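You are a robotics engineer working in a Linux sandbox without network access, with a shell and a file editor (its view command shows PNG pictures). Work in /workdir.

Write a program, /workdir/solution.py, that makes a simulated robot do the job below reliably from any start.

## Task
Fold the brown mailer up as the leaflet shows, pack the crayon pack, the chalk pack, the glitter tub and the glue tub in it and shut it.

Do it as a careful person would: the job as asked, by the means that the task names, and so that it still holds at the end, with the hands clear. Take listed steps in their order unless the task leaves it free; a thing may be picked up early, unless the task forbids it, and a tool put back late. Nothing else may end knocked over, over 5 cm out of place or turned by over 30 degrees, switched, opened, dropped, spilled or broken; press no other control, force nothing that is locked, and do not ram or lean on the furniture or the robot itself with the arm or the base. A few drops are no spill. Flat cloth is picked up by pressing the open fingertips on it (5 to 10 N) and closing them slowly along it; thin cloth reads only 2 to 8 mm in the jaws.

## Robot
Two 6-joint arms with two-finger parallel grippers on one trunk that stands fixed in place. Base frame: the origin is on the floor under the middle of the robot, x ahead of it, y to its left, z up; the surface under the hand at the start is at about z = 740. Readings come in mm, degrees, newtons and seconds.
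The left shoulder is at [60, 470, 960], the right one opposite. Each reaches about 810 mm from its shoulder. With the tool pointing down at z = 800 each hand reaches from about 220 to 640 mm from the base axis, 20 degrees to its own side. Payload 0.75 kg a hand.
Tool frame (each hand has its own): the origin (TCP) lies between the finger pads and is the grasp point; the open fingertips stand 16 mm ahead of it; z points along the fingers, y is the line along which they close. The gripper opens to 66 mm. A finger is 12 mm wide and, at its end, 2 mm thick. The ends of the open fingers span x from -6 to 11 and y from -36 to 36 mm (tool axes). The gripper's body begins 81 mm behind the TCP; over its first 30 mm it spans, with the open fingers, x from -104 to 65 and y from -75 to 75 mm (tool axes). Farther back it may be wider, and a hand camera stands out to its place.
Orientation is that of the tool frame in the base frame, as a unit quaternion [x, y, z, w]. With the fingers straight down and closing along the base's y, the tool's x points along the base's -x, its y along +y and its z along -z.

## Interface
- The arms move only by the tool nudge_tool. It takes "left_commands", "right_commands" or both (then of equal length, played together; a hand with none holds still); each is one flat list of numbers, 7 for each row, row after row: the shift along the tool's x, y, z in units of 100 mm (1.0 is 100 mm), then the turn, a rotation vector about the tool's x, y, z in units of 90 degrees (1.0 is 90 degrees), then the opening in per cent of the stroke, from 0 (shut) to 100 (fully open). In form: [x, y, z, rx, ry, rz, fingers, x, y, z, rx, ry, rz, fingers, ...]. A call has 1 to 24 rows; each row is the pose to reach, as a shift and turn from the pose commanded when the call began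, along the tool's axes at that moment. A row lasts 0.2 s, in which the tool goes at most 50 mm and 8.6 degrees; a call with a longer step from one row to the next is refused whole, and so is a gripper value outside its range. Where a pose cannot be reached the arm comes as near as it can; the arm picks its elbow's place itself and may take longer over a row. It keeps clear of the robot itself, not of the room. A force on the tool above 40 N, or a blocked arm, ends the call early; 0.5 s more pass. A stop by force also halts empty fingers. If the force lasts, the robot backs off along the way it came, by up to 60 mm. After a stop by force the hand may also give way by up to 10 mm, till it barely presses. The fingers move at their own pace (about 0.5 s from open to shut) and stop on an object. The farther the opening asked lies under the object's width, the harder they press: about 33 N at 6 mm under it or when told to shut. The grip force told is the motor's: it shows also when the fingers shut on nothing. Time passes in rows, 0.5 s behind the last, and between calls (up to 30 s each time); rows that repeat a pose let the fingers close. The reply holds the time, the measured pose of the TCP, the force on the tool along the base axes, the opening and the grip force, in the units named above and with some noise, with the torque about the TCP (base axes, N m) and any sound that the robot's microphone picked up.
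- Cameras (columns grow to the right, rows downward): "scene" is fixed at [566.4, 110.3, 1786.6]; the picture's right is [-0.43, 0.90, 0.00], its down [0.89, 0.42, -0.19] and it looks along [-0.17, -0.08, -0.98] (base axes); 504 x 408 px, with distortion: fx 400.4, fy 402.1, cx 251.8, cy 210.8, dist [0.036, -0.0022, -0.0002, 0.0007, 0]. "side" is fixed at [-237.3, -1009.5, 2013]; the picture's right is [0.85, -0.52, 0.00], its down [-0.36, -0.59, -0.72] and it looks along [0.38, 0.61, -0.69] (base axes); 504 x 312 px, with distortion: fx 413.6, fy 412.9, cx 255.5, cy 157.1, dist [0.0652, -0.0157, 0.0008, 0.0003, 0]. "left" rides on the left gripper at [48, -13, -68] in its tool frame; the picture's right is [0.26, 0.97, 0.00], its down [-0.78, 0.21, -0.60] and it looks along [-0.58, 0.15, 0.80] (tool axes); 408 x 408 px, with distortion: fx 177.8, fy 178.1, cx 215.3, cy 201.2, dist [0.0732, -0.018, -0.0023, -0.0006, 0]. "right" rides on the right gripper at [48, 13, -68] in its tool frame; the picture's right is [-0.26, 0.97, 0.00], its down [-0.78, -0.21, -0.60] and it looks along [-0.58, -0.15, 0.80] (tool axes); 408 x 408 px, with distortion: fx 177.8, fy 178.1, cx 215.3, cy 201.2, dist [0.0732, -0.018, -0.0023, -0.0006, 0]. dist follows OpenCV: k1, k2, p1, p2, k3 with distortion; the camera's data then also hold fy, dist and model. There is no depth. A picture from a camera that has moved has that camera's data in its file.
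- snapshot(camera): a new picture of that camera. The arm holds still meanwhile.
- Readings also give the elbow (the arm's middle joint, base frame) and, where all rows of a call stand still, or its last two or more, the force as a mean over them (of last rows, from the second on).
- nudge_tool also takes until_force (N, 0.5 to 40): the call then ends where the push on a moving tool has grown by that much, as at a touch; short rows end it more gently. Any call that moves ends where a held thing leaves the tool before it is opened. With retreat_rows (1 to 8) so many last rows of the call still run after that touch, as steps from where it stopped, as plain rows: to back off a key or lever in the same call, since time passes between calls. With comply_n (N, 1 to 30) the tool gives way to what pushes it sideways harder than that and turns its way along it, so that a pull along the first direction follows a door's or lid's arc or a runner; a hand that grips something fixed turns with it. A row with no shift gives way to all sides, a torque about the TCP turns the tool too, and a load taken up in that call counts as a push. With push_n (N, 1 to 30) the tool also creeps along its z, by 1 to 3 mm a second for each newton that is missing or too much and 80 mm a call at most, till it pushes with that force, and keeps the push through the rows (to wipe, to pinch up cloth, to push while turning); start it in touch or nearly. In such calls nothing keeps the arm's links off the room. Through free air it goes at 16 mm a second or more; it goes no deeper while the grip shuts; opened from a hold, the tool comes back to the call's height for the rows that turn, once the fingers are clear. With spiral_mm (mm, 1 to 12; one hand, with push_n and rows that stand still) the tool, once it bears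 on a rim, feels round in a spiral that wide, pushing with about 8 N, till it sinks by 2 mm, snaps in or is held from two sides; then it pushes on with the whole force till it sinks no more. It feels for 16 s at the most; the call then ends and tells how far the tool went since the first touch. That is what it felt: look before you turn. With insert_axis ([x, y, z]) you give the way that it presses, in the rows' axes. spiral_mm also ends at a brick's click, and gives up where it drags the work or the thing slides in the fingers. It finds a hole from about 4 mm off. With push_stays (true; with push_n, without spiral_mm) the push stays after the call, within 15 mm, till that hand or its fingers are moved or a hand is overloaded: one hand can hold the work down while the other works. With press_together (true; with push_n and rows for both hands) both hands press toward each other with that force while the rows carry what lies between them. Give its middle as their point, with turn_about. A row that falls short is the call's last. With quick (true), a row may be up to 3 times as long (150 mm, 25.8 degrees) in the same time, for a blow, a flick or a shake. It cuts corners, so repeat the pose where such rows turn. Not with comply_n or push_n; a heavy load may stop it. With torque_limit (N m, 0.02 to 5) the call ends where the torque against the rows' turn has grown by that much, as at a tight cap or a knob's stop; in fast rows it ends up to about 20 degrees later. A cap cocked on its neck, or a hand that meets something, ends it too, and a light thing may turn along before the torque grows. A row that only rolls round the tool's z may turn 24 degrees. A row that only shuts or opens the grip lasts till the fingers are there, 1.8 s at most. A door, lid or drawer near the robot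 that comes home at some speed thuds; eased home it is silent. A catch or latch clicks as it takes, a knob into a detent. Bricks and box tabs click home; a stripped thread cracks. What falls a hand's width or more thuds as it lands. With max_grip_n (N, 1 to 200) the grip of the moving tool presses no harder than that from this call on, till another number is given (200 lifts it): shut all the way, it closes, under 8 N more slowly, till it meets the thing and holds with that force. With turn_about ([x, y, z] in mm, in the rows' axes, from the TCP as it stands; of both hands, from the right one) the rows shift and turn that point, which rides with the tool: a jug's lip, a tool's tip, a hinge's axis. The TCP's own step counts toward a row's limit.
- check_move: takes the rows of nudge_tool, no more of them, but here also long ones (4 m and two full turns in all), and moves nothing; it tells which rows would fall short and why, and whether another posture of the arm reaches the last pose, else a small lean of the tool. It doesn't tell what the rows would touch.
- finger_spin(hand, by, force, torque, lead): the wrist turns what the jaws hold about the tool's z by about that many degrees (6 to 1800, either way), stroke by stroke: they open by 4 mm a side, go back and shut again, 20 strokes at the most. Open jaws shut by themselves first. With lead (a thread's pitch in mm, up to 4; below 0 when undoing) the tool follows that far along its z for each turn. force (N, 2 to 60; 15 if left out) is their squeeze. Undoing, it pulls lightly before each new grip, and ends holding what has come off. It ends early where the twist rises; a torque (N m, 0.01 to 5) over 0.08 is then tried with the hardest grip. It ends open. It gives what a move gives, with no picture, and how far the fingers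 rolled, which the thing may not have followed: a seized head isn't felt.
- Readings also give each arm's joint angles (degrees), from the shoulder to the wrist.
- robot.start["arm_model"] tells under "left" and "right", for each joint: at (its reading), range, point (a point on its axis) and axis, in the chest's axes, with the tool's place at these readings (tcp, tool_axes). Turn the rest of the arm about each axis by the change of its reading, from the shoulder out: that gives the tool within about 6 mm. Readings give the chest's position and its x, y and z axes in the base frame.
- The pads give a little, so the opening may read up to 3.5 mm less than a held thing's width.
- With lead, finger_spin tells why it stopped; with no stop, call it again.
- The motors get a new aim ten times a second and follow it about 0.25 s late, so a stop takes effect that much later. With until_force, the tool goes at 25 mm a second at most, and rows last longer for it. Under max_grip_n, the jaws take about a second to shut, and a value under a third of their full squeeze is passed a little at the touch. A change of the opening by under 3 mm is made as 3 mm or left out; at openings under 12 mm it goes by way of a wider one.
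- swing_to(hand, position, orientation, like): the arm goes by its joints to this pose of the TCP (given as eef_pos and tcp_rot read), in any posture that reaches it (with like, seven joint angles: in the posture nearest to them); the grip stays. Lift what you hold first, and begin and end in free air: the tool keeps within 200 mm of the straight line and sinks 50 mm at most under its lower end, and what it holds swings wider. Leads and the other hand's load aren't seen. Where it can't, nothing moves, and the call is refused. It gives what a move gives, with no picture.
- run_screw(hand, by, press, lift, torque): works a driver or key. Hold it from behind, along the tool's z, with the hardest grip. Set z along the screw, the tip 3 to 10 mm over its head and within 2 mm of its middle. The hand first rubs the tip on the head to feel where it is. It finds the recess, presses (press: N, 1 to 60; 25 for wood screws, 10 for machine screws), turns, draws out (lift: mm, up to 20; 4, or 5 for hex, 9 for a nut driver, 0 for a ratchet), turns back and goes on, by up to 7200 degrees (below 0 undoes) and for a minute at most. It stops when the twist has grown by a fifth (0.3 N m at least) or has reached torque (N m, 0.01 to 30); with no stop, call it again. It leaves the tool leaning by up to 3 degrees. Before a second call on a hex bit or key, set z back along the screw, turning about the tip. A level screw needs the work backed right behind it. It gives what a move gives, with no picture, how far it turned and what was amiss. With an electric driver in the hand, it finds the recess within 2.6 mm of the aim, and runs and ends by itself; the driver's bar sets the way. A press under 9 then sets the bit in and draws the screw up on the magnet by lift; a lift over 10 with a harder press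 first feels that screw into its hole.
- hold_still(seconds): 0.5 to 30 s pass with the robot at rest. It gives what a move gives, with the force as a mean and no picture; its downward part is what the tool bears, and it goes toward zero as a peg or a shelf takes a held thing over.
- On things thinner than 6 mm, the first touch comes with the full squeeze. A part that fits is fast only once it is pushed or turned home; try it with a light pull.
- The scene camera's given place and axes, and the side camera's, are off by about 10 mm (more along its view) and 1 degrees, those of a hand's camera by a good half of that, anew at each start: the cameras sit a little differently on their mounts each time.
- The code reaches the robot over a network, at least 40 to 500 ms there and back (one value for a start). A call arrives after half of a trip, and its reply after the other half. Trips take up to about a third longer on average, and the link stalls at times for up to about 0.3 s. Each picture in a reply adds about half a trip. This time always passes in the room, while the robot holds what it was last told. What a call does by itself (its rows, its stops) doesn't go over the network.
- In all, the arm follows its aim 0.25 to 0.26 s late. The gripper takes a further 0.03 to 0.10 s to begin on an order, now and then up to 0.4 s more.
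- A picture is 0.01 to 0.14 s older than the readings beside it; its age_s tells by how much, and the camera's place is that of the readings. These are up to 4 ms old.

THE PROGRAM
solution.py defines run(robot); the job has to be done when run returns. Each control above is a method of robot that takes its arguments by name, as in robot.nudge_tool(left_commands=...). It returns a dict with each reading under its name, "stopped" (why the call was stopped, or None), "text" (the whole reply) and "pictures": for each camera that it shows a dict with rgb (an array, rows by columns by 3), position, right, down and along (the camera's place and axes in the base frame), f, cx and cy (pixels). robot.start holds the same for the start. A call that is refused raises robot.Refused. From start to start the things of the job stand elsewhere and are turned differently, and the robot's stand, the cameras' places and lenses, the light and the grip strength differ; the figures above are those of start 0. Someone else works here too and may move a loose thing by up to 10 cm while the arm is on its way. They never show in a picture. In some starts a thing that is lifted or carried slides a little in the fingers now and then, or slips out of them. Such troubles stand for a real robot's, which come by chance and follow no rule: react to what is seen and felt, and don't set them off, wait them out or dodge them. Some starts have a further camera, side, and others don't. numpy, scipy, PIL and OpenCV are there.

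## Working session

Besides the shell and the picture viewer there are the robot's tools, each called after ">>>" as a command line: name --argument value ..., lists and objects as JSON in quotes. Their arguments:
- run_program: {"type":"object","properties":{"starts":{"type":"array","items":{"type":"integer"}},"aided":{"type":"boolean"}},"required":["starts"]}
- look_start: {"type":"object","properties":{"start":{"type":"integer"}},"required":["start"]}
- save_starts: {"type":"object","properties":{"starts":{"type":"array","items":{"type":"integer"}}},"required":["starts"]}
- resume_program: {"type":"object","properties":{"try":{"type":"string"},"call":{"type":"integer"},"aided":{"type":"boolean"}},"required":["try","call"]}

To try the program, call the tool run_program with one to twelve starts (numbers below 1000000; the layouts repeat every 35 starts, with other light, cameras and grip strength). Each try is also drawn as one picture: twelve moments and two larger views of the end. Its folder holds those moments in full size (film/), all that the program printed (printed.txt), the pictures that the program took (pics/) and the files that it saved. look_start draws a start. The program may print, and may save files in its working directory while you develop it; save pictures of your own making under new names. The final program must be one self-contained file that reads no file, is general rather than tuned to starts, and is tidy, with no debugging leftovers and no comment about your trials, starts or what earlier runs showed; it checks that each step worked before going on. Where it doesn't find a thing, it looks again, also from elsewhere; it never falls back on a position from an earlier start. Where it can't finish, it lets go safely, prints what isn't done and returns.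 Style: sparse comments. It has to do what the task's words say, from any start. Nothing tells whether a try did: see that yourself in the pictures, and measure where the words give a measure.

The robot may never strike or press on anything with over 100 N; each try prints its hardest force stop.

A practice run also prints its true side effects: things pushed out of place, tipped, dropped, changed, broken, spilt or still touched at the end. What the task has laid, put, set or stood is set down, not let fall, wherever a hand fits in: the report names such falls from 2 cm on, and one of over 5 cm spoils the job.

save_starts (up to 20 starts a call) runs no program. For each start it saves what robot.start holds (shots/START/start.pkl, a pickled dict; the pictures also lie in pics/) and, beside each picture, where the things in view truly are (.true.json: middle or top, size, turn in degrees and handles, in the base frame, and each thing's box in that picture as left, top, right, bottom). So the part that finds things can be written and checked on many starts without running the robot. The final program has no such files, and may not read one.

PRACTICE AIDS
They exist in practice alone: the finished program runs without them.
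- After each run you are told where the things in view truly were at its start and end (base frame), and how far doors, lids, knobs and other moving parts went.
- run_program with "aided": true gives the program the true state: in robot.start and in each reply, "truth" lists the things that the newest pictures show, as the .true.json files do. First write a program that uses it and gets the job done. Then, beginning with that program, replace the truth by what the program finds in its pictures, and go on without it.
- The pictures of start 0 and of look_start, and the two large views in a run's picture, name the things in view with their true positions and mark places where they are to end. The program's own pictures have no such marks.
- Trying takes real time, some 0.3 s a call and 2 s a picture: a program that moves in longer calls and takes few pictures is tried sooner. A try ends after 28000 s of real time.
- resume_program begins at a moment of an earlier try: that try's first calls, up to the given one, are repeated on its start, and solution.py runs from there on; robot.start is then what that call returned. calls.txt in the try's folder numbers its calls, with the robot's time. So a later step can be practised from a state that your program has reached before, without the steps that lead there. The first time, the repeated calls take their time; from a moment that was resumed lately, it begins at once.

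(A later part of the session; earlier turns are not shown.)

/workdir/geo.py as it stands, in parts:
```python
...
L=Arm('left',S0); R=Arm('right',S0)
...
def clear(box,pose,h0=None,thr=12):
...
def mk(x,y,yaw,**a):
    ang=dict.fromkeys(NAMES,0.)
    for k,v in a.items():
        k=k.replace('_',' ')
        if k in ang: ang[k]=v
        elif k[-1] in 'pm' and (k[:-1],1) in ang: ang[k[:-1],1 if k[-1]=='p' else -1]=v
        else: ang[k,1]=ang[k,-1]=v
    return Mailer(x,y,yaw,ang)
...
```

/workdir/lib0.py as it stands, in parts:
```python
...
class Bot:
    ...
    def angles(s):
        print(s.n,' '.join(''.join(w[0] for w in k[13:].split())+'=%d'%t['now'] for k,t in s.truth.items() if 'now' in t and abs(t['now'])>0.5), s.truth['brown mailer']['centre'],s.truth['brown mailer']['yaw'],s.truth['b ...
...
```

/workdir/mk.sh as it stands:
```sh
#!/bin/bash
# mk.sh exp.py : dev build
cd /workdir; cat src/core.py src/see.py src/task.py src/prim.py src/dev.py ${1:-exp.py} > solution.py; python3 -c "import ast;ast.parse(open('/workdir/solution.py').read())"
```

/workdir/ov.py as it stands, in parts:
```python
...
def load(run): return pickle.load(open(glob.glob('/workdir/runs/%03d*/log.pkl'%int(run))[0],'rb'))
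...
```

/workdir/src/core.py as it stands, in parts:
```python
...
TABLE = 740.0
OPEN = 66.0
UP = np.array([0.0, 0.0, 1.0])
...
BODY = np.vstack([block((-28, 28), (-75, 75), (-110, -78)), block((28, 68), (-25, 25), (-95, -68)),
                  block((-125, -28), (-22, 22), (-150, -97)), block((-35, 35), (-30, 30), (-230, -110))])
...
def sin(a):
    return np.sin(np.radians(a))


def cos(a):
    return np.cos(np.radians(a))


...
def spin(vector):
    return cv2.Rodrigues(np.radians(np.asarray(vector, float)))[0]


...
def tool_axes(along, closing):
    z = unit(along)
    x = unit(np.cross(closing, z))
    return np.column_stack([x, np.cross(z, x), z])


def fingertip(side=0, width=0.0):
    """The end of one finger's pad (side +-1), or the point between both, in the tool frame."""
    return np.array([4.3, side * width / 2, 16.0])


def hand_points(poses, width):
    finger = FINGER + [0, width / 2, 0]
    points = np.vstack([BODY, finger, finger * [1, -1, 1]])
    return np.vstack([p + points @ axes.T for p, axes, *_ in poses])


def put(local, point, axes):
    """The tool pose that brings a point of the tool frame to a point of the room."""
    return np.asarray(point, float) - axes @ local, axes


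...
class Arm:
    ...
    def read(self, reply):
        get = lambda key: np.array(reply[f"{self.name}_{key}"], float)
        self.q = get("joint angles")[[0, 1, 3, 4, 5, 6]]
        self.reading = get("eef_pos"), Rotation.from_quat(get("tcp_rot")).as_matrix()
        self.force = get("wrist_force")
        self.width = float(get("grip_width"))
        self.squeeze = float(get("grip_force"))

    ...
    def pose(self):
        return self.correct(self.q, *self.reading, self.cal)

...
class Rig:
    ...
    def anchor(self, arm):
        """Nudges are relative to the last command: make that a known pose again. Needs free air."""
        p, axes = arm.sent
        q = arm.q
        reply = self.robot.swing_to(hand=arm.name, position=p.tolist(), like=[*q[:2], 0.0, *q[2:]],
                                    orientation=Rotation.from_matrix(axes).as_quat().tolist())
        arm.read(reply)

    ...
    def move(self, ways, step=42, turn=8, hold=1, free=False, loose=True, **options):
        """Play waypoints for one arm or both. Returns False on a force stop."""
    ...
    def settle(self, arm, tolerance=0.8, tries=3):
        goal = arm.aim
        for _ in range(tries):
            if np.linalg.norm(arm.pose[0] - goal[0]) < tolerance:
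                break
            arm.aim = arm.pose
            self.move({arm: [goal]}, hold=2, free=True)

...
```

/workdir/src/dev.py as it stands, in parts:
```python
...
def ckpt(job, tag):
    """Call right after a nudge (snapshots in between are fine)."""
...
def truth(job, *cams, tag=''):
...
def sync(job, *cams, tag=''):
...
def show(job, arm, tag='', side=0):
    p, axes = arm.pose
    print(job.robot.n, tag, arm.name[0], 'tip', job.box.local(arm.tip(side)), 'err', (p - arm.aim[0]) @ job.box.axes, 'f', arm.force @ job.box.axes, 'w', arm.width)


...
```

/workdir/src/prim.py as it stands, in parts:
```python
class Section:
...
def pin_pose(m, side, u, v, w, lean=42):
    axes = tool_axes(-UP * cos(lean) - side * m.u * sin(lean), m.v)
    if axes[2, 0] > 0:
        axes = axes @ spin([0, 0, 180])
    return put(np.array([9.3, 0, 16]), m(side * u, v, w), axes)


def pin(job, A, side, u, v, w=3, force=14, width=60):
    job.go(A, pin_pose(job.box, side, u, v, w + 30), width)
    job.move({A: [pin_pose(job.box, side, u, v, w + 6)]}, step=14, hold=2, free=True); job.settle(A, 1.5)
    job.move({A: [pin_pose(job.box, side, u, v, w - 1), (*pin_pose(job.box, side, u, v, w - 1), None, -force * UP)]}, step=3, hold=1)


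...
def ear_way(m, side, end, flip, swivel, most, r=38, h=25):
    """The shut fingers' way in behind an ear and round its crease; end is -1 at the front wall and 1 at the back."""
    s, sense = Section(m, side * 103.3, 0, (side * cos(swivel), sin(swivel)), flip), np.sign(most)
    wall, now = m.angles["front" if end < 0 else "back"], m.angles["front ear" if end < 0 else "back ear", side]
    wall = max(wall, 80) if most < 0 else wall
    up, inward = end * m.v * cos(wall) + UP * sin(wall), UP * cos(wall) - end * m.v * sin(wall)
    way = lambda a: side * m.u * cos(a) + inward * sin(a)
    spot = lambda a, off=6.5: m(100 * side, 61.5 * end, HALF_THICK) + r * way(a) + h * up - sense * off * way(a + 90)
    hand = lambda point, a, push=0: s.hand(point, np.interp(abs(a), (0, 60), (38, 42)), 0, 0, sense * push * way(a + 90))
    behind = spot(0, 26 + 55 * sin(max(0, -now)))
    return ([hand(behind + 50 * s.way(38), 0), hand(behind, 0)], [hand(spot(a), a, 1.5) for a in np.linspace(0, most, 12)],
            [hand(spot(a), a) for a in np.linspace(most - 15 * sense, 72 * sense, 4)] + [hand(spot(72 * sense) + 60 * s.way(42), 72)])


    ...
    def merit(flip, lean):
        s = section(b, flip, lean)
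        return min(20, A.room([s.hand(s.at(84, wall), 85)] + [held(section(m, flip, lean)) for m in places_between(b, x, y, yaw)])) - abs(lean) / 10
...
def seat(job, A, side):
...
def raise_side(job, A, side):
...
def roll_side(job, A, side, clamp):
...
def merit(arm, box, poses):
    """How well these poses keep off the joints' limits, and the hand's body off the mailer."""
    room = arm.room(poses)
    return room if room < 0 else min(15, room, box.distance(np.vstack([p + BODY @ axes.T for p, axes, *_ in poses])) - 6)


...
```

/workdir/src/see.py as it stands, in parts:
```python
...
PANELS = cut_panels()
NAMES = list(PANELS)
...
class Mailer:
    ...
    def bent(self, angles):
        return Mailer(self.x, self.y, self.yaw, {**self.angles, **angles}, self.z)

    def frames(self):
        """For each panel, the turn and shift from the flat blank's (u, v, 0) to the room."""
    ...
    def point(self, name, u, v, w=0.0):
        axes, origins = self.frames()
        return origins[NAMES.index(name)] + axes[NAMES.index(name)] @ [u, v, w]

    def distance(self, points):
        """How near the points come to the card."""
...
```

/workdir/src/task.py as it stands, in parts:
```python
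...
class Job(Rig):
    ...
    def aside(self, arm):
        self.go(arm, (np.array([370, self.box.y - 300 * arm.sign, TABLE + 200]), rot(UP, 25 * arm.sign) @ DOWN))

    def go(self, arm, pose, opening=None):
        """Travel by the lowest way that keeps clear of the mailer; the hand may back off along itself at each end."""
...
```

View /workdir/start0/pics/000_scene.png

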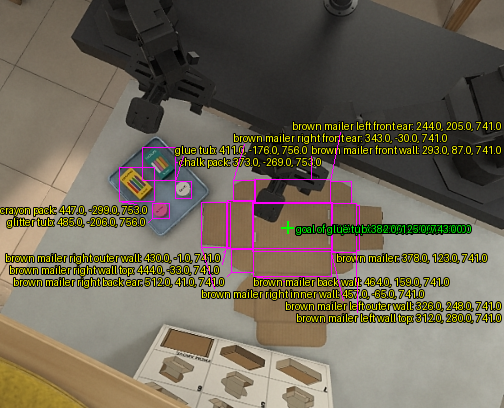

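```bash
cd /workdir; cat > t.py <<'EOF'
exec(open('geo.py').read())
def ear_poses(m, side, end, sw, tl, roll, r, h, most=160):
    up, inward = UP, -end*m.v
    way = lambda a: side*m.u*cos(a) + inward*sin(a)
    out=[]
    for a in np.linspace(0,most,7):
        t=a/most; s=np.interp(t,(0,1),sw); k=np.interp(t,(0,1),tl)
        back=(side*m.u*cos(s)+inward*sin(s))*cos(k)+UP*sin(k); across=-side*m.u*sin(s)+inward*cos(s)
        axes=tool_axes(-back,across)@spin([0,0,roll])
        out.append((a,put(fingertip(),m(100*side,61.5*end,1.5)+r*way(a)+h*up-7*way(a+90),axes)))
    return out
import sys
for x,y,yaw in ((400,150,-88),):
  box=mk(x,y,yaw,front=89,back=89,lid=8,tuck=12,outerp=90,topp=90,innerp=90,front_earp=90,back_earp=90,innerm=16)
  for end in (1,-1):
    res=[]
    n='back ear' if end>0 else 'front ear'
    for sw in product((0,25),(0,30,60)):
      for tl in product((45,70,88) if end<0 else (38,48),(45,60,75,88)):
        for roll in (0,90,180,270):
          P=ear_poses(box,-1,end,sw,tl,roll,38,40)
          room=L.room([p for a,p in P])
          if room<0: continue
          body=min(box.bent({(n,-1):a}).distance(p+BODY@ax.T) for a,(p,ax) in P)
          fing=[round(box.bent({(n,-1):a}).distance(hand_points([p],0)[len(BODY):])) for a,p in P]
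          res.append((round(min(room,body,20)+min(min(fing),2)*2,1),round(room),round(body),fing,sw,tl,roll))
    print(len(res))
    for r in sorted(res)[::-1][:9]: print(yaw,end,r)
EOF
time python t.py
```

```text
138
-88 1 (np.float64(2.2), 2, 9, [0, 1, 1, 1, 2, 2, 2], (0, 60), (38, 45), 0)
-88 1 (np.float64(2.1), 3, 2, [0, 0, 1, 1, 2, 2, 2], (0, 60), (48, 45), 0)
-88 1 (np.float64(0.2), 21, 0, [0, 2, 1, 1, 2, 2, 2], (0, 30), (38, 45), 180)
-88 1 (np.float64(0.2), 21, 0, [0, 1, 1, 1, 2, 2, 2], (0, 30), (48, 45), 180)
-88 1 (np.float64(0.1), 5, 0, [0, 0, 0, 1, 2, 4, 4], (0, 60), (48, 45), 90)
-88 1 (np.float64(0.1), 4, 0, [0, 0, 0, 1, 2, 4, 4], (0, 60), (38, 45), 90)
-88 1 (np.float64(-0.1), 2, 2, [0, -1, 0, 1, 2, 4, 4], (0, 60), (48, 45), 270)
-88 1 (np.float64(-0.3), 21, 0, [0, 0, 0, 2, 4, 3, 2], (0, 30), (48, 45), 90)
-88 1 (np.float64(-0.7), 21, -1, [0, 0, 0, 2, 4, 3, 2], (0, 30), (38, 45), 90)
255
-88 -1 (np.float64(7.5), 23, 10, [0, -1, 0, 0, 1, -1, -1], (0, 0), (88, 88), 90)
-88 -1 (np.float64(7.1), 9, 9, [0, -1, 0, 0, -1, 1, -1], (0, 0), (88, 75), 90)
-88 -1 (np.float64(6.2), 8, 13, [0, 0, 1, 3, 3, 1, -1], (0, 0), (45, 45), 90)
-88 -1 (np.float64(6.2), 8, 10, [0, 0, 1, 3, 2, 0, -1], (0, 0), (45, 60), 90)
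-88 -1 (np.float64(2.1), 36, 2, [0, 0, 0, 2, 3, 2, 1], (25, 0), (45, 45), 270)
-88 -1 (np.float64(2.1), 35, 2, [0, 0, 1, 3, 3, 1, 1], (0, 0), (45, 45), 270)
-88 -1 (np.float64(2.0), 34, 2, [0, 1, 1, 1, 2, 2, 0], (0, 0), (45, 45), 180)
-88 -1 (np.float64(2.0), 13, 4, [0, -1, 0, 2, 3, 0, -1], (25, 0), (45, 60), 90)
-88 -1 (np.float64(1.9), 35, 4, [0, -1, 0, 2, 3, 2, -1], (25, 0), (45, 45), 90)
real	0m7.274s
user	0m7.367s
sys	0m0.080s
```

```bash
cd /workdir; ls runs/070_start27 runs/069_start27/film; cat mont.py
```

```text
runs/069_start27/film:
00_572s.png
01_572s.png
02_574s.png
03_574s.png
04_599s.png
05_599s.png
06_621s.png
07_621s.png
08_631s.png
09_631s.png
10_640s.png
11_640s.png

runs/070_start27:
calls.txt
film
film.png
log.pkl
moves.pkl
printed.txt
solution.py
import sys,glob,cv2,numpy as np,os
# mont.py run first last [scale] [cols] [camfilter]
a=sys.argv; run=sorted(glob.glob('runs/*'))[-1] if a[1]=='-' else glob.glob(f'runs/{a[1]}*')[0]
lo,hi=int(a[2]),int(a[3]); sc=float(a[4]) if len(a)>4 else 1; cols=int(a[5]) if len(a)>5 else 4; flt=a[6].split(',') if len(a)>6 else None
ims=[]
for f in sorted(glob.glob(run+'/pics/*.png'),key=lambda f:int(os.path.basename(f).split('_')[0])):
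    b=os.path.basename(f); n=int(b.split('_')[0])
    if lo<=n<=hi and (not flt or b[:-4].split('_')[1] in flt):
        i=cv2.imread(f); i=(255*(i/255.)**0.75).astype(np.uint8)
        c=np.zeros((408,504 if not flt or 'scene' in flt or 'side' in flt else 408,3),np.uint8); c[:i.shape[0],:i.shape[1]]=i
        c=cv2.resize(c,None,fx=sc,fy=sc,interpolation=cv2.INTER_CUBIC); cv2.putText(c,b[:-4],(3,16),0,0.55,(0,255,255),2); ims.append(c)
while len(ims)%cols: ims.append(ims[0]*0)
cv2.imwrite('tmp/a.png',np.vstack([np.hstack(ims[i:i+cols]) for i in range(0,len(ims),cols)]))
```

```bash
cd /workdir; cat >> src/prim.py <<'EOF'


def crease(m, name):
    """A flap's crease: a point on it, the flat flap's way out, the way it folds, and the way along it."""
    parent, (u, v), (du, dv), _ = PANELS[name]
    axes = m.frames()[0][NAMES.index(parent)]
    return m.point(parent, u, v), axes @ [du, dv, 0], axes[:, 2], axes @ [abs(dv), abs(du), 0]


def squeeze_way(m, name, along, tilt, flip, swivel=0, r=28, most=168, start=0):
    """One open finger pushes a flap round its crease; then the jaws squeeze it against the panel it hangs on."""
    origin, out, inward, axis = crease(m, name)
    origin, axis = origin + along * axis, axis * np.sign(axis[2])
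    way = lambda a: out * cos(a) + inward * sin(a)
    spot = lambda a, off=2: origin + r * way(a) - off * way(a + 90)

    def hand(point, width, turned=0):
        axes = tool_axes(-way(turned) * cos(tilt) - axis * sin(tilt), way(turned + 90) * flip)
        return (*put(fingertip(flip, width), point, axes), width)

    snug = lambda a: (spot(a) - origin) @ inward + 1.5
    behind = hand(spot(start, 30), 50, swivel)
    fold = [hand(spot(a, np.interp(a, (0, 90), (12, 2))), 50, swivel * (1 - a / 120)) for a in np.linspace(start, 120, 9)]
    squeeze = [hand(spot(a), snug(a) + np.interp(a, (120, 150), (20, 0))) for a in np.linspace(130, most, 5)]
    leave = [hand(spot(a), min(50, snug(a) + 2 + (most - a) / 3)) for a in np.linspace(most - 15, 75, 5)]
    back = lambda pose, d: (pose[0] - d * pose[1][:, 2], *pose[1:])
    return [back(behind, 45), behind], fold, squeeze, leave + [back(leave[-1], 60)]
EOF
./mk.sh; cat > t.py <<'EOF'
exec(open('geo.py').read())
def test(box,side,A=L):
  for end,n in ((1,'back ear'),(-1,'front ear')):
    res=[]
    for tilt,flip,h,sw in product((20,26,32,40),(1,-1),(40,46),(0,)):
        W=squeeze_way(box,(n,side),end*(61.5+h),tilt,flip,sw)
        P=sum(W,[])
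        room=A.room(P)
        body=box.bent({(n,side):90}).distance(np.vstack([p+BODY@ax.T for p,ax,_ in P]))
        z=np.vstack([p+BODY@ax.T for p,ax,_ in P])[:,2].min()-TABLE
        res.append((round(min(room,body,20)),round(room),round(body),round(z),tilt,flip,h,sw))
    for r in sorted(res)[::-1][:5]: print(n,r)
test(mk(400,150,-88,front=89,back=89,lid=8,tuck=12,outerp=90,topp=90,innerp=90,front_earp=90,back_earp=90,innerm=16),-1)
print('S2');test(mk(385,215,85,front=81,back=74,lid=8,tuck=12,inner=16),1)
EOF
time python t.py
```

```text
back ear (5, 21, 5, 26, 26, -1, 46, 0)
back ear (4, 24, 4, 37, 32, -1, 46, 0)
back ear (3, 23, 3, 31, 32, -1, 40, 0)
back ear (2, 20, 2, 20, 26, -1, 40, 0)
back ear (-1, 27, -1, 51, 40, -1, 46, 0)
front ear (12, 12, 12, 20, 40, -1, 46, 0)
front ear (11, 12, 11, 14, 40, -1, 40, 0)
front ear (6, 11, 6, -10, 32, -1, 40, 0)
front ear (4, 4, 33, 51, 40, 1, 46, 0)
front ear (2, 2, 28, 45, 40, 1, 40, 0)
S2
back ear (-1, 5, -1, -61, 20, -1, 40, 0)
back ear (-1, 3, -1, -55, 20, -1, 46, 0)
back ear (-1, -1, 5, 4, 26, 1, 46, 0)
back ear (-1, -1, 5, -2, 26, 1, 40, 0)
back ear (-1, -1, 4, 15, 32, 1, 46, 0)
front ear (19, 19, 34, 40, 40, -1, 46, 0)
front ear (19, 19, 28, 34, 40, -1, 40, 0)
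front ear (17, 17, 20, 25, 32, -1, 46, 0)
front ear (14, 16, 14, 19, 32, -1, 40, 0)
front ear (12, 19, 12, 9, 40, 1, 46, 0)
real	0m1.235s
user	0m1.347s
sys	0m0.044s
```

```bash
cd /workdir; python - <<'EOF'
s=open('src/prim.py').read()
s=s.replace("def squeeze_way(m, name, along, tilt, flip, swivel=0, r=28, most=168, start=0):","def squeeze_way(m, name, along, tilt, flip, swivel=0, roll=0, r=24, most=168, start=0):")
s=s.replace("way(turned + 90) * flip)\n        return (*put(fingertip(flip, width), point, axes), width)","way(turned + 90) * flip) @ spin([0, 0, roll])\n        return (*put(fingertip(flip, width), point, axes), width)")
s=s.replace("hand(spot(start, 30), 50, swivel)\n    fold = [hand(spot(a, np.interp(a, (0, 90), (12, 2))), 50, swivel * (1 - a / 120))","hand(spot(start, 30), 50, swivel)\n    fold = [hand(spot(a, np.interp(a, (0, 90), (12, 2))), 50, swivel)")
s=s.replace("np.interp(a, (120, 150), (20, 0))) for","np.interp(a, (120, 150), (20, 0)), swivel) for").replace("(most - a) / 3)) for","(most - a) / 3), swivel) for")
open('src/prim.py','w').write(s)
EOF
./mk.sh; cat > t.py <<'EOF'
exec(open('geo.py').read())
def test(box,side,A=L):
  for end,n in ((1,'back ear'),(-1,'front ear')):
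    res=[]
    for tilt,flip,h,sw,roll in product((18,24,32,40),(1,-1),(46,),(0,10,-10),(0,20,-20)):
        W=squeeze_way(box,(n,side),end*(61.5+h),tilt,flip,sw,roll)
        P=sum(W,[])
        room=A.room(P)
        if room<0: continue
        body=box.bent({(n,side):90}).distance(np.vstack([p+BODY@ax.T for p,ax,_ in P]))
        z=np.vstack([p+BODY@ax.T for p,ax,_ in P])[:,2].min()-TABLE
        res.append((round(min(room,body,20)-abs(roll)/10-abs(sw)/10),round(room),round(body),round(z),tilt,flip,h,sw,roll,P))
    for r in sorted(res,key=lambda r:-r[0])[:5]: print(n,r[:-1],[clear(box.bent({(n,side):90}),r[-1][k],thr=14) for k in (1,8,15)])
test(mk(400,150,-88,front=89,back=89,lid=8,tuck=12,outerp=90,topp=90,innerp=90,front_earp=90,back_earp=90,innerm=16),-1)
print('S2');test(mk(385,215,85,front=81,back=74,lid=8,tuck=12,inner=16),1)
EOF
time python t.py
```

```text
back ear (6, 16, 7, 22, 24, -1, 46, -10, 0) ['', 'cam/inner- 10', 'rail/wing- 7, d405/wing- 9']
back ear (5, 20, 5, 22, 24, -1, 46, 0, 0) ['', 'cam/inner- 10', 'rail/wing- 6, d405/wing- 7']
back ear (5, 8, 9, 20, 24, -1, 46, -10, 20) ['', '', 'rail/wing- 8, d405/wing- 8']
back ear (3, 18, 4, 22, 24, -1, 46, 10, 0) ['', 'cam/inner- 9', 'rail/wing- 6, d405/wing- 6']
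back ear (3, 24, 3, 37, 32, -1, 46, 0, 0) ['', '', 'rail/wing- 0, d405/wing- 0']
front ear (16, 24, 19, 36, 32, 1, 46, 10, -20) ['', '', '']
front ear (14, 24, 17, 51, 40, 1, 46, 10, -20) ['', '', '']
front ear (14, 22, 17, 23, 40, -1, 46, 10, -20) ['', '', '']
front ear (12, 12, 15, 20, 40, -1, 46, 0, 0) ['', '', '']
front ear (11, 13, 30, 50, 40, 1, 46, 0, -20) ['', '', '']
S2
back ear (0, 7, 3, 16, 32, 1, 46, 10, 20) ['', 'cam/inner+ 14', 'rail/wing+ 0, d405/wing+ 0']
back ear (-1, 4, -1, -60, 18, -1, 46, 0, 0) ['rail/table 8, d405/table -60', 'd405/table -45, d405/inner+ 1', 'd405/table -44, d405/inner+ 0, cam/wing+ 0']
back ear (-1, 5, 1, -52, 18, -1, 46, 0, -20) ['d405/table -52', 'd405/table -37, d405/inner+ 14', 'd405/table -43, d405/inner+ 9, cam/wing+ 0']
back ear (-1, 2, 1, -4, 24, 1, 46, 0, 20) ['rail/table 1, cam/table -4', 'cam/table 11, cam/inner+ 3', 'rail/wing+ 4, d405/wing+ 12, cam/inner+ 13']
back ear (-2, 21, -1, -53, 18, -1, 46, 10, 0) ['rail/table 13, d405/table -53', 'd405/table -38, d405/inner+ 3', 'd405/table -37, d405/inner+ 0, cam/wing+ 0']
front ear (20, 20, 33, 40, 40, -1, 46, 0, 0) ['', '', '']
front ear (19, 24, 34, 43, 40, -1, 46, 10, 0) ['', '', '']
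front ear (18, 22, 19, 28, 32, -1, 46, 10, 0) ['', '', '']
front ear (18, 20, 25, 15, 40, 1, 46, 0, 20) ['', '', '']
front ear (18, 21, 41, 47, 40, -1, 46, 0, 20) ['', '', '']
real	0m3.978s
user	0m4.131s
sys	0m0.044s
```

```bash
cd /workdir; python - <<'EOF'
s=open('src/prim.py').read()
s=s.replace("def pin(job, A, side, u, v, w=3, force=14, width=60):\n    job.go(A, pin_pose(job.box, side, u, v, w + 30), width)\n    job.move({A: [pin_pose(job.box, side, u, v, w + 6)]}, step=14, hold=2, free=True); job.settle(A, 1.5)\n    job.move({A: [pin_pose(job.box, side, u, v, w - 1), (*pin_pose(job.box, side, u, v, w - 1), None, -force * UP)]}, step=3, hold=1)",
"""def pin(job, A, side, u, v, w=3, force=14, width=60, lean=42):
    at = lambda above: pin_pose(job.box, side, u, v, w + above, lean)
    job.go(A, at(30), width)
    job.move({A: [at(6)]}, step=14, hold=2, free=True); job.settle(A, 1.5)
    job.move({A: [at(-1), (*at(-1), None, -force * UP)]}, step=3, hold=1)""")
s+='''

def squeeze(job, A, name, along, tilts, most=168, r=22, repeats=0):
    options = product(tilts, (1, -1), (0, 10, -10), (0, 20, -20))
    ways = {key: squeeze_way(job.box, name, along, *key, r, most, job.box.angles[name]) for key in options}
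    shape = job.box.bent({name: 90})
    score, key = max((merit(A, shape, sum(way, [])) - abs(key[2]) / 10 - abs(key[3]) / 10, key) for key, way in ways.items())
    print('squeeze', name, round(score), key)
    into, fold, close, leave = ways[key]
    job.go(A, into[0], 50)
    job.move({A: into[1:] + fold}, step=12, hold=0, max_grip_n=10); truth(job, A.name)
    job.move({A: close + (close[-1:] * 2 + close[::-1] + close) * repeats}, step=12, hold=3); show(job, A); truth(job, A.name)
    job.move({A: leave}, step=16, hold=0, max_grip_n=200)
    job.box = job.box.bent({name: 90})
'''
open('src/prim.py','w').write(s)
EOF
cat > exp.py <<'EOF'
def experiment(job, tag):
    L, R = job.arms
    job.anchor(L)
    steps = ['at S3', 'A ears', 'A raised', 'A seated']
    todo = lambda name: steps.index(tag) < steps.index(name)
    if todo('A ears'):
        job.aside(L); pin(job, R, 1, 97, -20, 64.5, 16, lean=62)
        sync(job, 'scene', tag='pinned')
        squeeze(job, L, ('front ear', -1), -61.5 - 44, (32, 40))
        squeeze(job, L, ('back ear', -1), 61.5 + 45, (20, 25, 30))
        sync(job, 'left', 'scene', tag='ears'); ckpt(job, 'A ears')
    if todo('A raised'):
        raise_side(job, L, -1)
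        sync(job, 'left', 'scene', tag='raised'); ckpt(job, 'A raised')
    roll_side(job, L, -1, 2)
    sync(job, 'left', 'scene', tag='rolled')
    seat(job, L, -1)
    sync(job, 'left', 'scene', tag='seated'); ckpt(job, 'A seated')
EOF
./mk.sh; cat > t.py <<'EOF'
exec(open('geo.py').read())
b=mk(400,150,-88,front=89,back=89,lid=8,tuck=12,outerp=90,topp=90,innerp=90,front_earp=90,back_earp=90,innerm=16)
for lean in (42,52,62,70):
  P=[pin_pose(b,1,97,-20,w,lean) for w in (64,95)]
  print(lean,R.room(P),clear(b,(*P[0],60),h0=8))
EOF
python t.py
```

```text
42 23.992021401870772 rail/wing+ 0, f+/top+ 2, f-/top+ 2
52 24.073208564711948 rail/wing+ 4, f+/top+ 1, f-/top+ 1
62 22.329068433249816 f+/outer+ 2, f+/top+ 2, f-/outer+ 2, f-/top+ 2
70 19.76267401681983 f+/outer+ 1, f+/top+ 2, f-/outer+ 1, f-/top+ 2
```

>>> resume_program --try "069_start27" --call 339 --aided true

```text
start 27: the program ran to its end; ended at 706 s after 35 calls; force stops 1, the hardest at 40 N; side effects: kit box left roll is still touched; kit box left inner is still touched; kit box left dust is still touched; kit box left back ear is still touched; picture: runs/071_start27/film.png
truly, at the start (base frame, mm): brown mailer middle [369.0, 146.0, 741.0], turned -89.0 degrees; crayon pack middle [561.0, -310.0, 753.0], turned -171.0 degrees; brown mailer inside top [373.0, 146.0, 743.0], turned -89.0 degrees; chalk pack middle [481.0, -317.0, 753.0], turned -176.0 degrees; glitter tub middle [551.0, -210.0, 756.0], turned -174.0 degrees; glue tub middle [472.0, -218.0, 756.0], turned -174.0 degrees; brown mailer right outer wall middle [371.0, 11.0, 741.0], turned to 0.0 degrees (shut 90.0, open 0.0); brown mailer right wall top middle [372.0, -23.0, 741.0], turned to 0.0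 degrees (shut 90.0, open 0.0); brown mailer right front ear middle [280.0, 17.0, 741.0], turned to -0.0 degrees (shut 90.0, open 0.0); brown mailer right inner wall middle [373.0, -58.0, 741.0], turned to 0.0 degrees (shut 90.0, open 0.0); brown mailer right back ear middle [463.0, 21.0, 741.0], turned to 0.0 degrees (shut 90.0, open 0.0); brown mailer front wall middle [276.0, 145.0, 741.0], turned to 0.0 degrees (shut 90.0, open 0.0); brown mailer back wall middle [462.0, 148.0, 741.0], turned to -0.0 degrees (shut 90.0, open 0.0); brown mailer right lid wing middle [556.0, 34.0, 741.0], turned to 0.0 degrees (shut 90.0, open 0.0); brown mailer lid middle [553.0, 150.0, 741.0], turned to -0.0 degrees (shut 90.0, open 0.0); brown mailer left outer wall middle [366.0, 281.0, 741.0], turned to 0.0 degrees (shut 90.0, open 0.0)
truly, at the end (base frame, mm): brown mailer middle [416.0, 133.0, 765.0], turned -96.0 degrees; crayon pack middle [561.0, -310.0, 753.0], turned -171.0 degrees; brown mailer inside top [420.0, 132.0, 767.0], turned -96.0 degrees; chalk pack middle [481.0, -317.0, 753.0], turned -176.0 degrees; glitter tub middle [551.0, -210.0, 756.0], turned -174.0 degrees; glue tub middle [472.0, -218.0, 756.0], turned -174.0 degrees; brown mailer left inner wall middle [430.0, 264.0, 850.0], turned to 37.6 degrees (shut 90.0, open 0.0); brown mailer left wall top middle [432.0, 286.0, 825.0], turned to 66.7 degrees (shut 90.0, open 0.0); brown mailer right wall top middle [405.0, 22.0, 804.0], turned to 88.7 degrees (shut 90.0, open 0.0); brown mailer left outer wall middle [429.0, 260.0, 806.0], turned to 17.1 degrees (shut 90.0, open 0.0); brown mailer right inner wall middle [406.0, 32.0, 774.0], turned to 90.7 degrees (shut 90.0, open 0.0); brown mailer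 right outer wall middle [405.0, 25.0, 772.0], turned to 90.0 degrees (shut 90.0, open 0.0); brown mailer left back ear middle [466.0, 230.0, 823.0], turned to 63.6 degrees (shut 90.0, open 0.0); brown mailer left front ear middle [391.0, 229.0, 819.0], turned to 82.5 degrees (shut 90.0, open 0.0); brown mailer front wall middle [354.0, 132.0, 796.0], turned to 89.5 degrees (shut 90.0, open 0.0); brown mailer right lid wing middle [499.0, -16.0, 851.0], turned to 0.6 degrees (shut 90.0, open 0.0)
truly, parts that move: brown mailer right outer wall turns from 90 (shut) to 0 (open) degrees: 0 at the start, 0 to 90 on the way, 90 at the end; brown mailer right wall top turns from 90 (shut) to 0 (open) degrees: 0 at the start, 0 to 95.1 on the way, 88.7 at the end; brown mailer right front ear turns from 90 (shut) to 0 (open) degrees: -0 at the start, -0 to 89.6 on the way, 89.6 at the end; brown mailer right inner wall turns from 90 (shut) to 0 (open) degrees: 0 at the start, 0 to 90.7 on the way, 90.7 at the end; brown mailer right back ear turns from 90 (shut) to 0 (open) degrees: 0 at the start, 0 to 0 on the way, 0 at the end; brown mailer front wall turns from 90 (shut) to 0 (open) degrees: 0 at the start, 0 to 91.2 on the way, 89.5 at the end; brown mailer back wall turns from 90 (shut) to 0 (open) degrees: -0 at the start, -0 to 89.6 on the way, 84.3 at the end; brown mailer right lid wing turns from 90 (shut) to 0 (open) degrees: 0 at the start, 0 to 0.6 on the way, 0.6 at the end
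resumed at S3 gap 0.6
347 pinned row=90 rwt=90 rfe=90 riw=89 fw=89 bw=88 rlw=1 l=7 tf=10 | [398.0, 148.0, 742.0] -88.0 0
squeeze ('front ear', -1) 12 (40, 1, 10, -20)
350  row=90 rwt=95 riw=85 fw=91 rlw=1 liw=16 lwt=1 lfe=108 lbe=3 | [404.0, 143.0, 749.0] -91.0 4
351  l tip [-80.9 -56.4  45.6] err [-2.2  3.2 -0.9] f [-0.4  3.   0.5] w 22.1
352  rwt=95 riw=85 fw=90 rlw=1 l=7 liw=16 lwt=1 lfe=160 lbe=3 | [403.0, 143.0, 749.0] -90.0 4
squeeze ('back ear', -1) 4 (20, -1, -10, 20)
356  rwt=95 riw=85 bw=88 rlw=1 liw=16 lwt=1 lfe=83 lbe=83 | [401.0, 143.0, 747.0] -90.0 3
357  l tip [-83.6  64.9  48.5] err [-5.9  4.5  0.7] f [-3.  -7.5  5.6] w 21.1
358  rwt=95 riw=85 fw=90 bw=88 rlw=1 lwt=1 lfe=83 lbe=118 | [402.0, 143.0, 747.0] -90.0 3
361 ears rwt=95 riw=85 fw=90 rlw=1 l=7 liw=16 lwt=1 lbe=62 | [401.0, 142.0, 746.0] -90.0 3
CKPT A ears call 362 t 678
STOP 374 stopped in row 8 (left hand): the force on the tool passed its limit at 40 N (the readings are from after the 
Traceback (most recent call last):
  File "solution.py", line 1331, in run
    experiment(job, tag)
    ~~~~~~~~~~^^^^^^^^^^
  File "solution.py", line 1347, in experiment
    raise_side(job, L, -1)
    ~~~~~~~~~~^^^^^^^^^^^^
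  File "solution.py", line 1078, in raise_side
    job.move({A: turn + up + ease}, step=14, hold=0); unfork(job, A, 75, 30)
    ~~~~~~~~^^^^^^^^^^^^^^^^^^^^^^^^^^^^^^^^^^^^^^^^
  File "solution.py", line 1323, in logged_move
    if not ok: raise Failed('force stop')
               ^^^^^^^^^^^^^^^^^^^^^^^^^^
<run_path>.Failed: force stop
```

View /workdir/runs/071_start27/film.png

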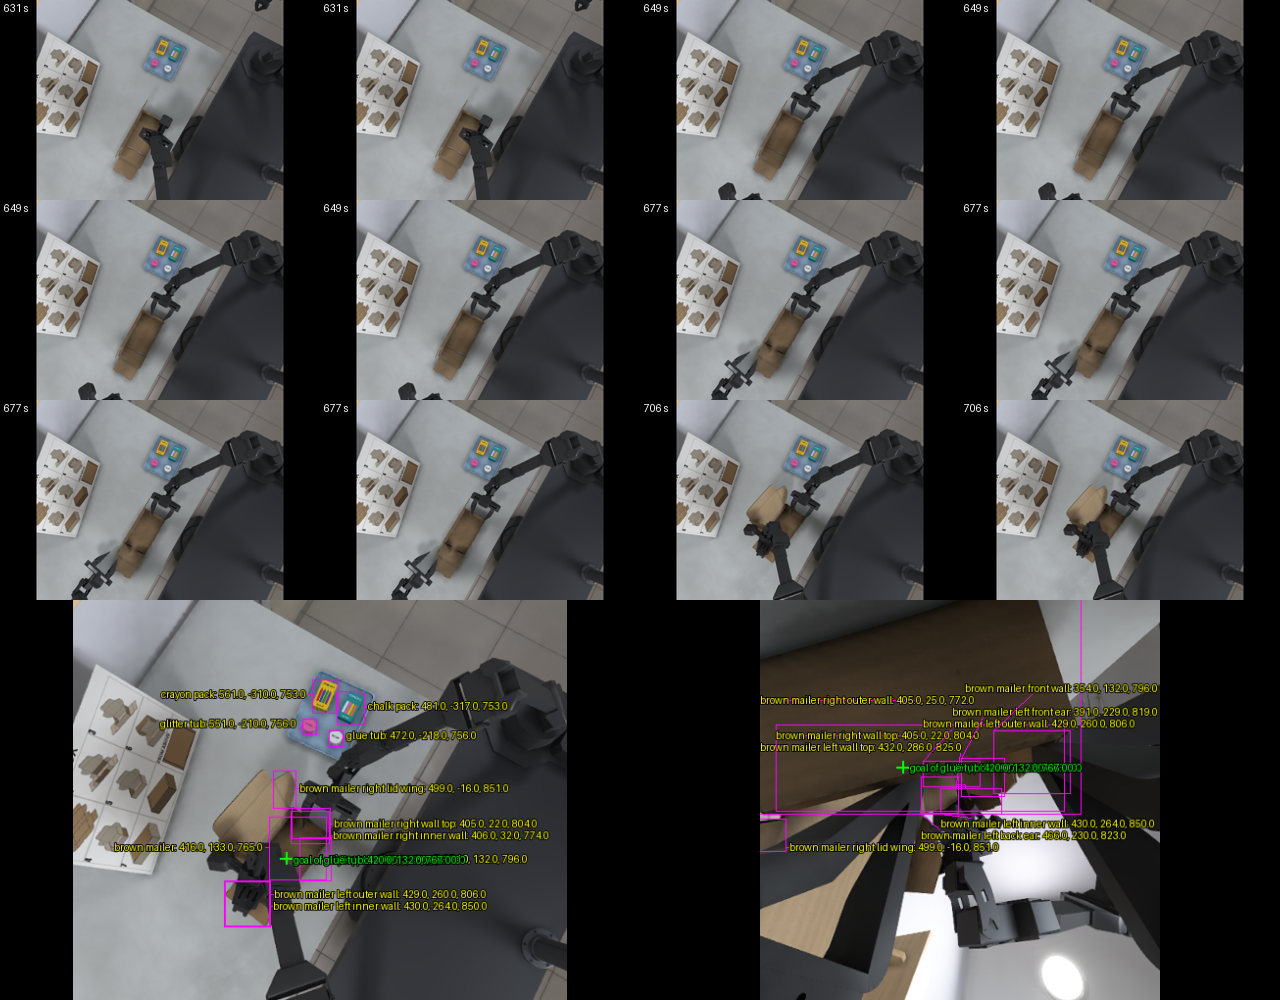

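```bash
cd /workdir
python - <<'EOF'
s=open('src/prim.py').read()
s=s.replace("abs(key[2]) / 10 - abs(key[3]) / 10, key) for key, way in ways.items())\n    print('squeeze'","abs(key[2]) / 5 - abs(key[3]) / 2, key) for key, way in ways.items())\n    print('squeeze'")
s=s.replace("most=168, r=22, repeats=0","most=168, r=27, repeats=0")
s+='''

def saddle_pose(m, side, w, slope=21, swivel=45):
    """The open fingers lying across a front corner: one on the front wall's edge, one on the side wall."""
    ahead, across = -side * m.u * cos(swivel) + m.v * sin(swivel), side * m.u * sin(swivel) + m.v * cos(swivel)
    axes = tool_axes(ahead * cos(slope) - UP * sin(slope), across)
    axes = axes if axes[2, 0] < 0 else axes @ spin([0, 0, 180])
    middle = m(side * (101 - 34 * sin(swivel)), -61.5 + 34 * cos(swivel), w)
    return put(np.array([12.3, 0, 1]), middle, axes)


def saddle(job, A, side, force=16):
    options = product((21, 27), (45, 35, 55))
    key = max(options, key=lambda key: min(14, A.room([saddle_pose(job.box, side, w, *key) for w in (64, 95)])))
    at = lambda w: saddle_pose(job.box, side, w, *key)
    job.go(A, at(95), OPEN)
    job.move({A: [at(70)]}, step=14, hold=2, free=True); job.settle(A, 1.5)
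    job.move({A: [at(64), (*at(64), None, -force * UP)]}, step=3, hold=1); show(job, A, 'saddle %s' % (key,))
'''
open('src/prim.py','w').write(s)
s=open('exp.py').read()
s=s.replace("pin(job, R, 1, 97, -20, 64.5, 16, lean=62)","saddle(job, R, 1)")
s=s.replace("squeeze(job, L, ('back ear', -1), 61.5 + 45, (20, 25, 30))","sync(job, 'left', 'scene', tag='front ear')\n        squeeze(job, L, ('back ear', -1), 61.5 + 45, (20,))")
open('exp.py','w').write(s)
EOF
./mk.sh; cat > t.py <<'EOF'
exec(open('geo.py').read())
for y in (110,150,200,250):
 b=mk(400,y,-88,front=89,back=89,lid=8,tuck=12,outerp=90,topp=90,innerp=90,front_earp=90,back_earp=90,innerm=16)
 print(y,[round(R.room([saddle_pose(b,1,w,*k) for w in (64,95)])) for k in product((21,27),(45,35,55))],clear(b,(*saddle_pose(b,1,64.5),66),h0=0))
EOF
python t.py
```

```text
110 [6, -1, 9, 11, -1, 26] f+/front 0, f-/outer+ 0, f-/top+ 0, f-/inner+ 0
150 [12, -1, 9, 17, -1, 21] f+/front 0, f-/outer+ 0, f-/top+ 0, f-/inner+ 0
200 [16, 3, 9, 14, 7, 14] f+/front 0, f-/outer+ 0, f-/top+ 0, f-/inner+ 0
250 [8, 10, 4, 9, 3, 5] f+/front 0, f-/outer+ 0, f-/top+ 0, f-/inner+ 0
```

>>> resume_program --try "069_start27" --call 339 --aided true

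```text
start 27: the program ran to its end; ended at 717 s after 40 calls; force stops 0; side effects: kit box left roll is still touched; kit box left inner is still touched; kit box front is still touched; kit box left dust is still touched; picture: runs/072_start27/film.png
truly, at the start (base frame, mm): brown mailer middle [369.0, 146.0, 741.0], turned -89.0 degrees; crayon pack middle [561.0, -310.0, 753.0], turned -171.0 degrees; brown mailer inside top [373.0, 146.0, 743.0], turned -89.0 degrees; chalk pack middle [481.0, -317.0, 753.0], turned -176.0 degrees; glitter tub middle [551.0, -210.0, 756.0], turned -174.0 degrees; glue tub middle [472.0, -218.0, 756.0], turned -174.0 degrees; brown mailer right outer wall middle [371.0, 11.0, 741.0], turned to 0.0 degrees (shut 90.0, open 0.0); brown mailer right wall top middle [372.0, -23.0, 741.0], turned to 0.0 degrees (shut 90.0, open 0.0); brown mailer right front ear middle [280.0, 17.0, 741.0], turned to -0.0 degrees (shut 90.0, open 0.0); brown mailer right inner wall middle [373.0, -58.0, 741.0], turned to 0.0 degrees (shut 90.0, open 0.0); brown mailer right back ear middle [463.0, 21.0, 741.0], turned to 0.0 degrees (shut 90.0, open 0.0); brown mailer front wall middle [276.0, 145.0, 741.0], turned to 0.0 degrees (shut 90.0, open 0.0); brown mailer back wall middle [462.0, 148.0, 741.0], turned to -0.0 degrees (shut 90.0, open 0.0); brown mailer right lid wing middle [556.0, 34.0, 741.0], turned to 0.0 degrees (shut 90.0, open 0.0); brown mailer lid middle [553.0, 150.0, 741.0], turned to -0.0 degrees (shut 90.0, open 0.0); brown mailer left outer wall middle [366.0, 281.0, 741.0], turned to 0.0 degrees (shut 90.0, open 0.0)
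truly, at the end (base frame, mm): brown mailer middle [411.0, 145.0, 756.0], turned -94.0 degrees; crayon pack middle [561.0, -310.0, 753.0], turned -171.0 degrees; brown mailer inside top [415.0, 145.0, 757.0], turned -94.0 degrees; chalk pack middle [481.0, -317.0, 753.0], turned -176.0 degrees; glitter tub middle [551.0, -210.0, 756.0], turned -174.0 degrees; glue tub middle [472.0, -218.0, 756.0], turned -174.0 degrees; brown mailer left inner wall middle [420.0, 278.0, 835.0], turned to 51.2 degrees (shut 90.0, open 0.0); brown mailer left wall top middle [421.0, 299.0, 810.0], turned to 47.5 degrees (shut 90.0, open 0.0); brown mailer left outer wall middle [420.0, 273.0, 788.0], turned to 27.5 degrees (shut 90.0, open 0.0); brown mailer right wall top middle [404.0, 37.0, 804.0], turned to 89.0 degrees (shut 90.0, open 0.0); brown mailer right front ear middle [369.0, 44.0, 773.0], turned to 89.5 degrees (shut 90.0, open 0.0); brown mailer right inner wall middle [404.0, 45.0, 774.0], turned to 90.3 degrees (shut 90.0, open 0.0); brown mailer left back ear middle [455.0, 239.0, 802.0], turned to 84.8 degrees (shut 90.0, open 0.0); brown mailer right outer wall middle [404.0, 38.0, 773.0], turned to 89.5 degrees (shut 90.0, open 0.0); brown mailer left front ear middle [383.0, 246.0, 801.0], turned to 80.9 degrees (shut 90.0, open 0.0); brown mailer front wall middle [348.0, 145.0, 787.0], turned to 88.3 degrees (shut 90.0, open 0.0)
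truly, parts that move: brown mailer right outer wall turns from 90 (shut) to 0 (open) degrees: 0 at the start, 0 to 89.7 on the way, 89.5 at the end; brown mailer right wall top turns from 90 (shut) to 0 (open) degrees: 0 at the start, 0 to 94.9 on the way, 89 at the end; brown mailer right front ear turns from 90 (shut) to 0 (open) degrees: -0 at the start, -0 to 89.6 on the way, 89.5 at the end; brown mailer right inner wall turns from 90 (shut) to 0 (open) degrees: 0 at the start, 0 to 90.3 on the way, 90.3 at the end; brown mailer right back ear turns from 90 (shut) to 0 (open) degrees: 0 at the start, 0 to 0 on the way, 0 at the end; brown mailer front wall turns from 90 (shut) to 0 (open) degrees: 0 at the start, 0 to 89.3 on the way, 88.3 at the end; brown mailer back wall turns from 90 (shut) to 0 (open) degrees: -0 at the start, -0 to 89.2 on the way, 84.3 at the end; brown mailer right lid wing turns from 90 (shut) to 0 (open) degrees: 0 at the start, 0 to 0.6 on the way, 0.6 at the end
resumed at S3 gap 0.6
345 saddle (27, 45) r tip [ 64.6 -24.9  66.6] err [-0.4  0.4  2.2] f [-2.   2.  20.4] w 66.1
346 pinned row=90 rwt=95 rfe=90 riw=86 fw=89 bw=88 rlw=1 l=7 lfe=-1 tf=10 | [398.0, 148.0, 741.0] -88.0 0
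squeeze ('front ear', -1) 7 (40, -1, 0, 0)
350  row=90 rwt=95 rfe=90 riw=86 fw=89 rlw=1 liw=16 lwt=1 lfe=117 | [398.0, 148.0, 741.0] -88.0 0
351  l tip [-75.5 -57.9  45.7] err [-1.5  1.3  0.1] f [ 0.1  4.9 -4.7] w 21.2
352  row=90 rwt=95 rfe=90 riw=85 fw=89 rlw=1 lwt=1 lfe=156 lbe=3 | [398.0, 148.0, 741.0] -88.0 0
355 front ear row=90 rwt=95 rfe=90 riw=85 fw=89 rlw=1 liw=16 lwt=1 lfe=79 | [398.0, 148.0, 741.0] -88.0 0
squeeze ('back ear', -1) -6 (20, -1, -10, 20)
359  row=90 rwt=95 riw=85 fw=89 bw=89 rlw=1 lfe=79 lbe=117 | [398.0, 148.0, 741.0] -88.0 0
360  l tip [-74.7  62.   46.6] err [-2.   2.3 -1.4] f [-2.1 -9.5  5.6] w 21.2
361  row=90 rwt=95 rfe=90 riw=85 fw=89 bw=89 lfe=79 lbe=165 | [398.0, 148.0, 741.0] -88.0 0
364 ears row=90 rwt=95 riw=85 fw=89 rlw=1 l=7 liw=16 lwt=1 lbe=85 | [398.0, 148.0, 741.0] -88.0 0
CKPT A ears call 365 t 686
STOP 379 stopped in row 9 (left hand): the arm was blocked; the commanded pose is now the measured one
Traceback (most recent call last):
  File "solution.py", line 1349, in run
    experiment(job, tag)
    ~~~~~~~~~~^^^^^^^^^^
  File "solution.py", line 1366, in experiment
    raise_side(job, L, -1)
    ~~~~~~~~~~^^^^^^^^^^^^
  File "solution.py", line 1078, in raise_side
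    job.move({A: turn + up + ease}, step=14, hold=0); unfork(job, A, 75, 30)
    ~~~~~~~~^^^^^^^^^^^^^^^^^^^^^^^^^^^^^^^^^^^^^^^^
  File "solution.py", line 1341, in logged_move
    if not ok: raise Failed('force stop')
               ^^^^^^^^^^^^^^^^^^^^^^^^^^
<run_path>.Failed: force stop
```

```bash
cd /workdir; ls runs/072_start27/film; tail -16 runs/072_start27/calls.txt | cut -c1-150; python - <<'EOF'
import pickle,numpy as np
np.set_printoptions(precision=1,suppress=True,linewidth=170)
M=pickle.load(open('runs/072_start27/moves.pkl','rb'))
for m in M[-9:]: print(m['n'],m['arm'],m['ok'],m['pose'][0],m['pose'][1][:,2].round(2),m['pose'][1][:,0].round(2),m['f'],m['q'])
EOF
```

```text
00_631s.png
01_631s.png
02_649s.png
03_649s.png
04_649s.png
05_666s.png
06_666s.png
07_685s.png
08_685s.png
09_685s.png
10_717s.png
11_717s.png
364 684.6 s snapshot
365 685.5 s nudge_tool
366 689.3 s nudge_tool
367 692.6 s nudge_tool
368 693.9 s nudge_tool
369 695.1 s nudge_tool
370 696.5 s nudge_tool
371 698.7 s nudge_tool
372 701.2 s nudge_tool
373 705.3 s nudge_tool
374 706.6 s nudge_tool
375 707.8 s nudge_tool
376 709.1 s nudge_tool
377 710.8 s nudge_tool
378 714.4 s nudge_tool
379 716.8 s nudge_tool
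370 left True [394.6 394.5 776.4] [ 0.  -0.7 -0.7] [-1. -0. -0.] [-1.2 -1.1 -0.8] [-11.2  31.5 122.3  59.9  56.2 -58.6]
371 left True [395.4 368.1 762.6] [ 0.  -0.7 -0.7] [-1. -0.  0.] [ 4.3  1.3 -2.5] [ -6.6  33.6 122.6  64.8  53.3 -59.7]
372 left True [395.8 360.4 778.7] [ 0.  -0.7 -0.7] [-1. -0. -0.] [ 7.2 -2.2 -8.7] [ -5.5  30.8 123.3  64.7  54.1 -57.6]
373 left True [398.3 329.5 776.8] [ 0.  -0.7 -0.7] [-1. -0. -0.] [-7.1  2.8  5. ] [  1.4  29.6 123.4  66.5  48.8 -52.9]
374 left True [398.3 328.8 776.6] [ 0.  -0.7 -0.7] [-1.  -0.1 -0. ] [ 0.   2.3 -2.5] [  1.5  29.6 123.4  66.6  48.8 -52.8]
375 left True [397.9 327.4 778.1] [ 0.  -0.7 -0.7] [-1.  -0.1  0. ] [-1.4  3.  -6.5] [  1.6  29.6 123.4  66.9  49.2 -52.7]
376 left True [398.4 325.7 778.7] [ 0.  -0.7 -0.7] [-1. -0. -0.] [ 8.   3.  -8.9] [  1.9  29.4 123.4  67.   49.  -52.9]
377 left True [398.6 326.  779. ] [ 0.  -0.7 -0.7] [-1. -0. -0.] [ 4.8  2.4 -3.2] [  1.9  29.3 123.4  67.   48.9 -52.7]
379 left False [428.1 290.5 824.3] [-0.1  0.7 -0.7] [-1.  -0.2 -0.1] [-9.9  9.4  2.5] [ 39.9  44.8  78.2 -28.6  93.8  62.7]
```

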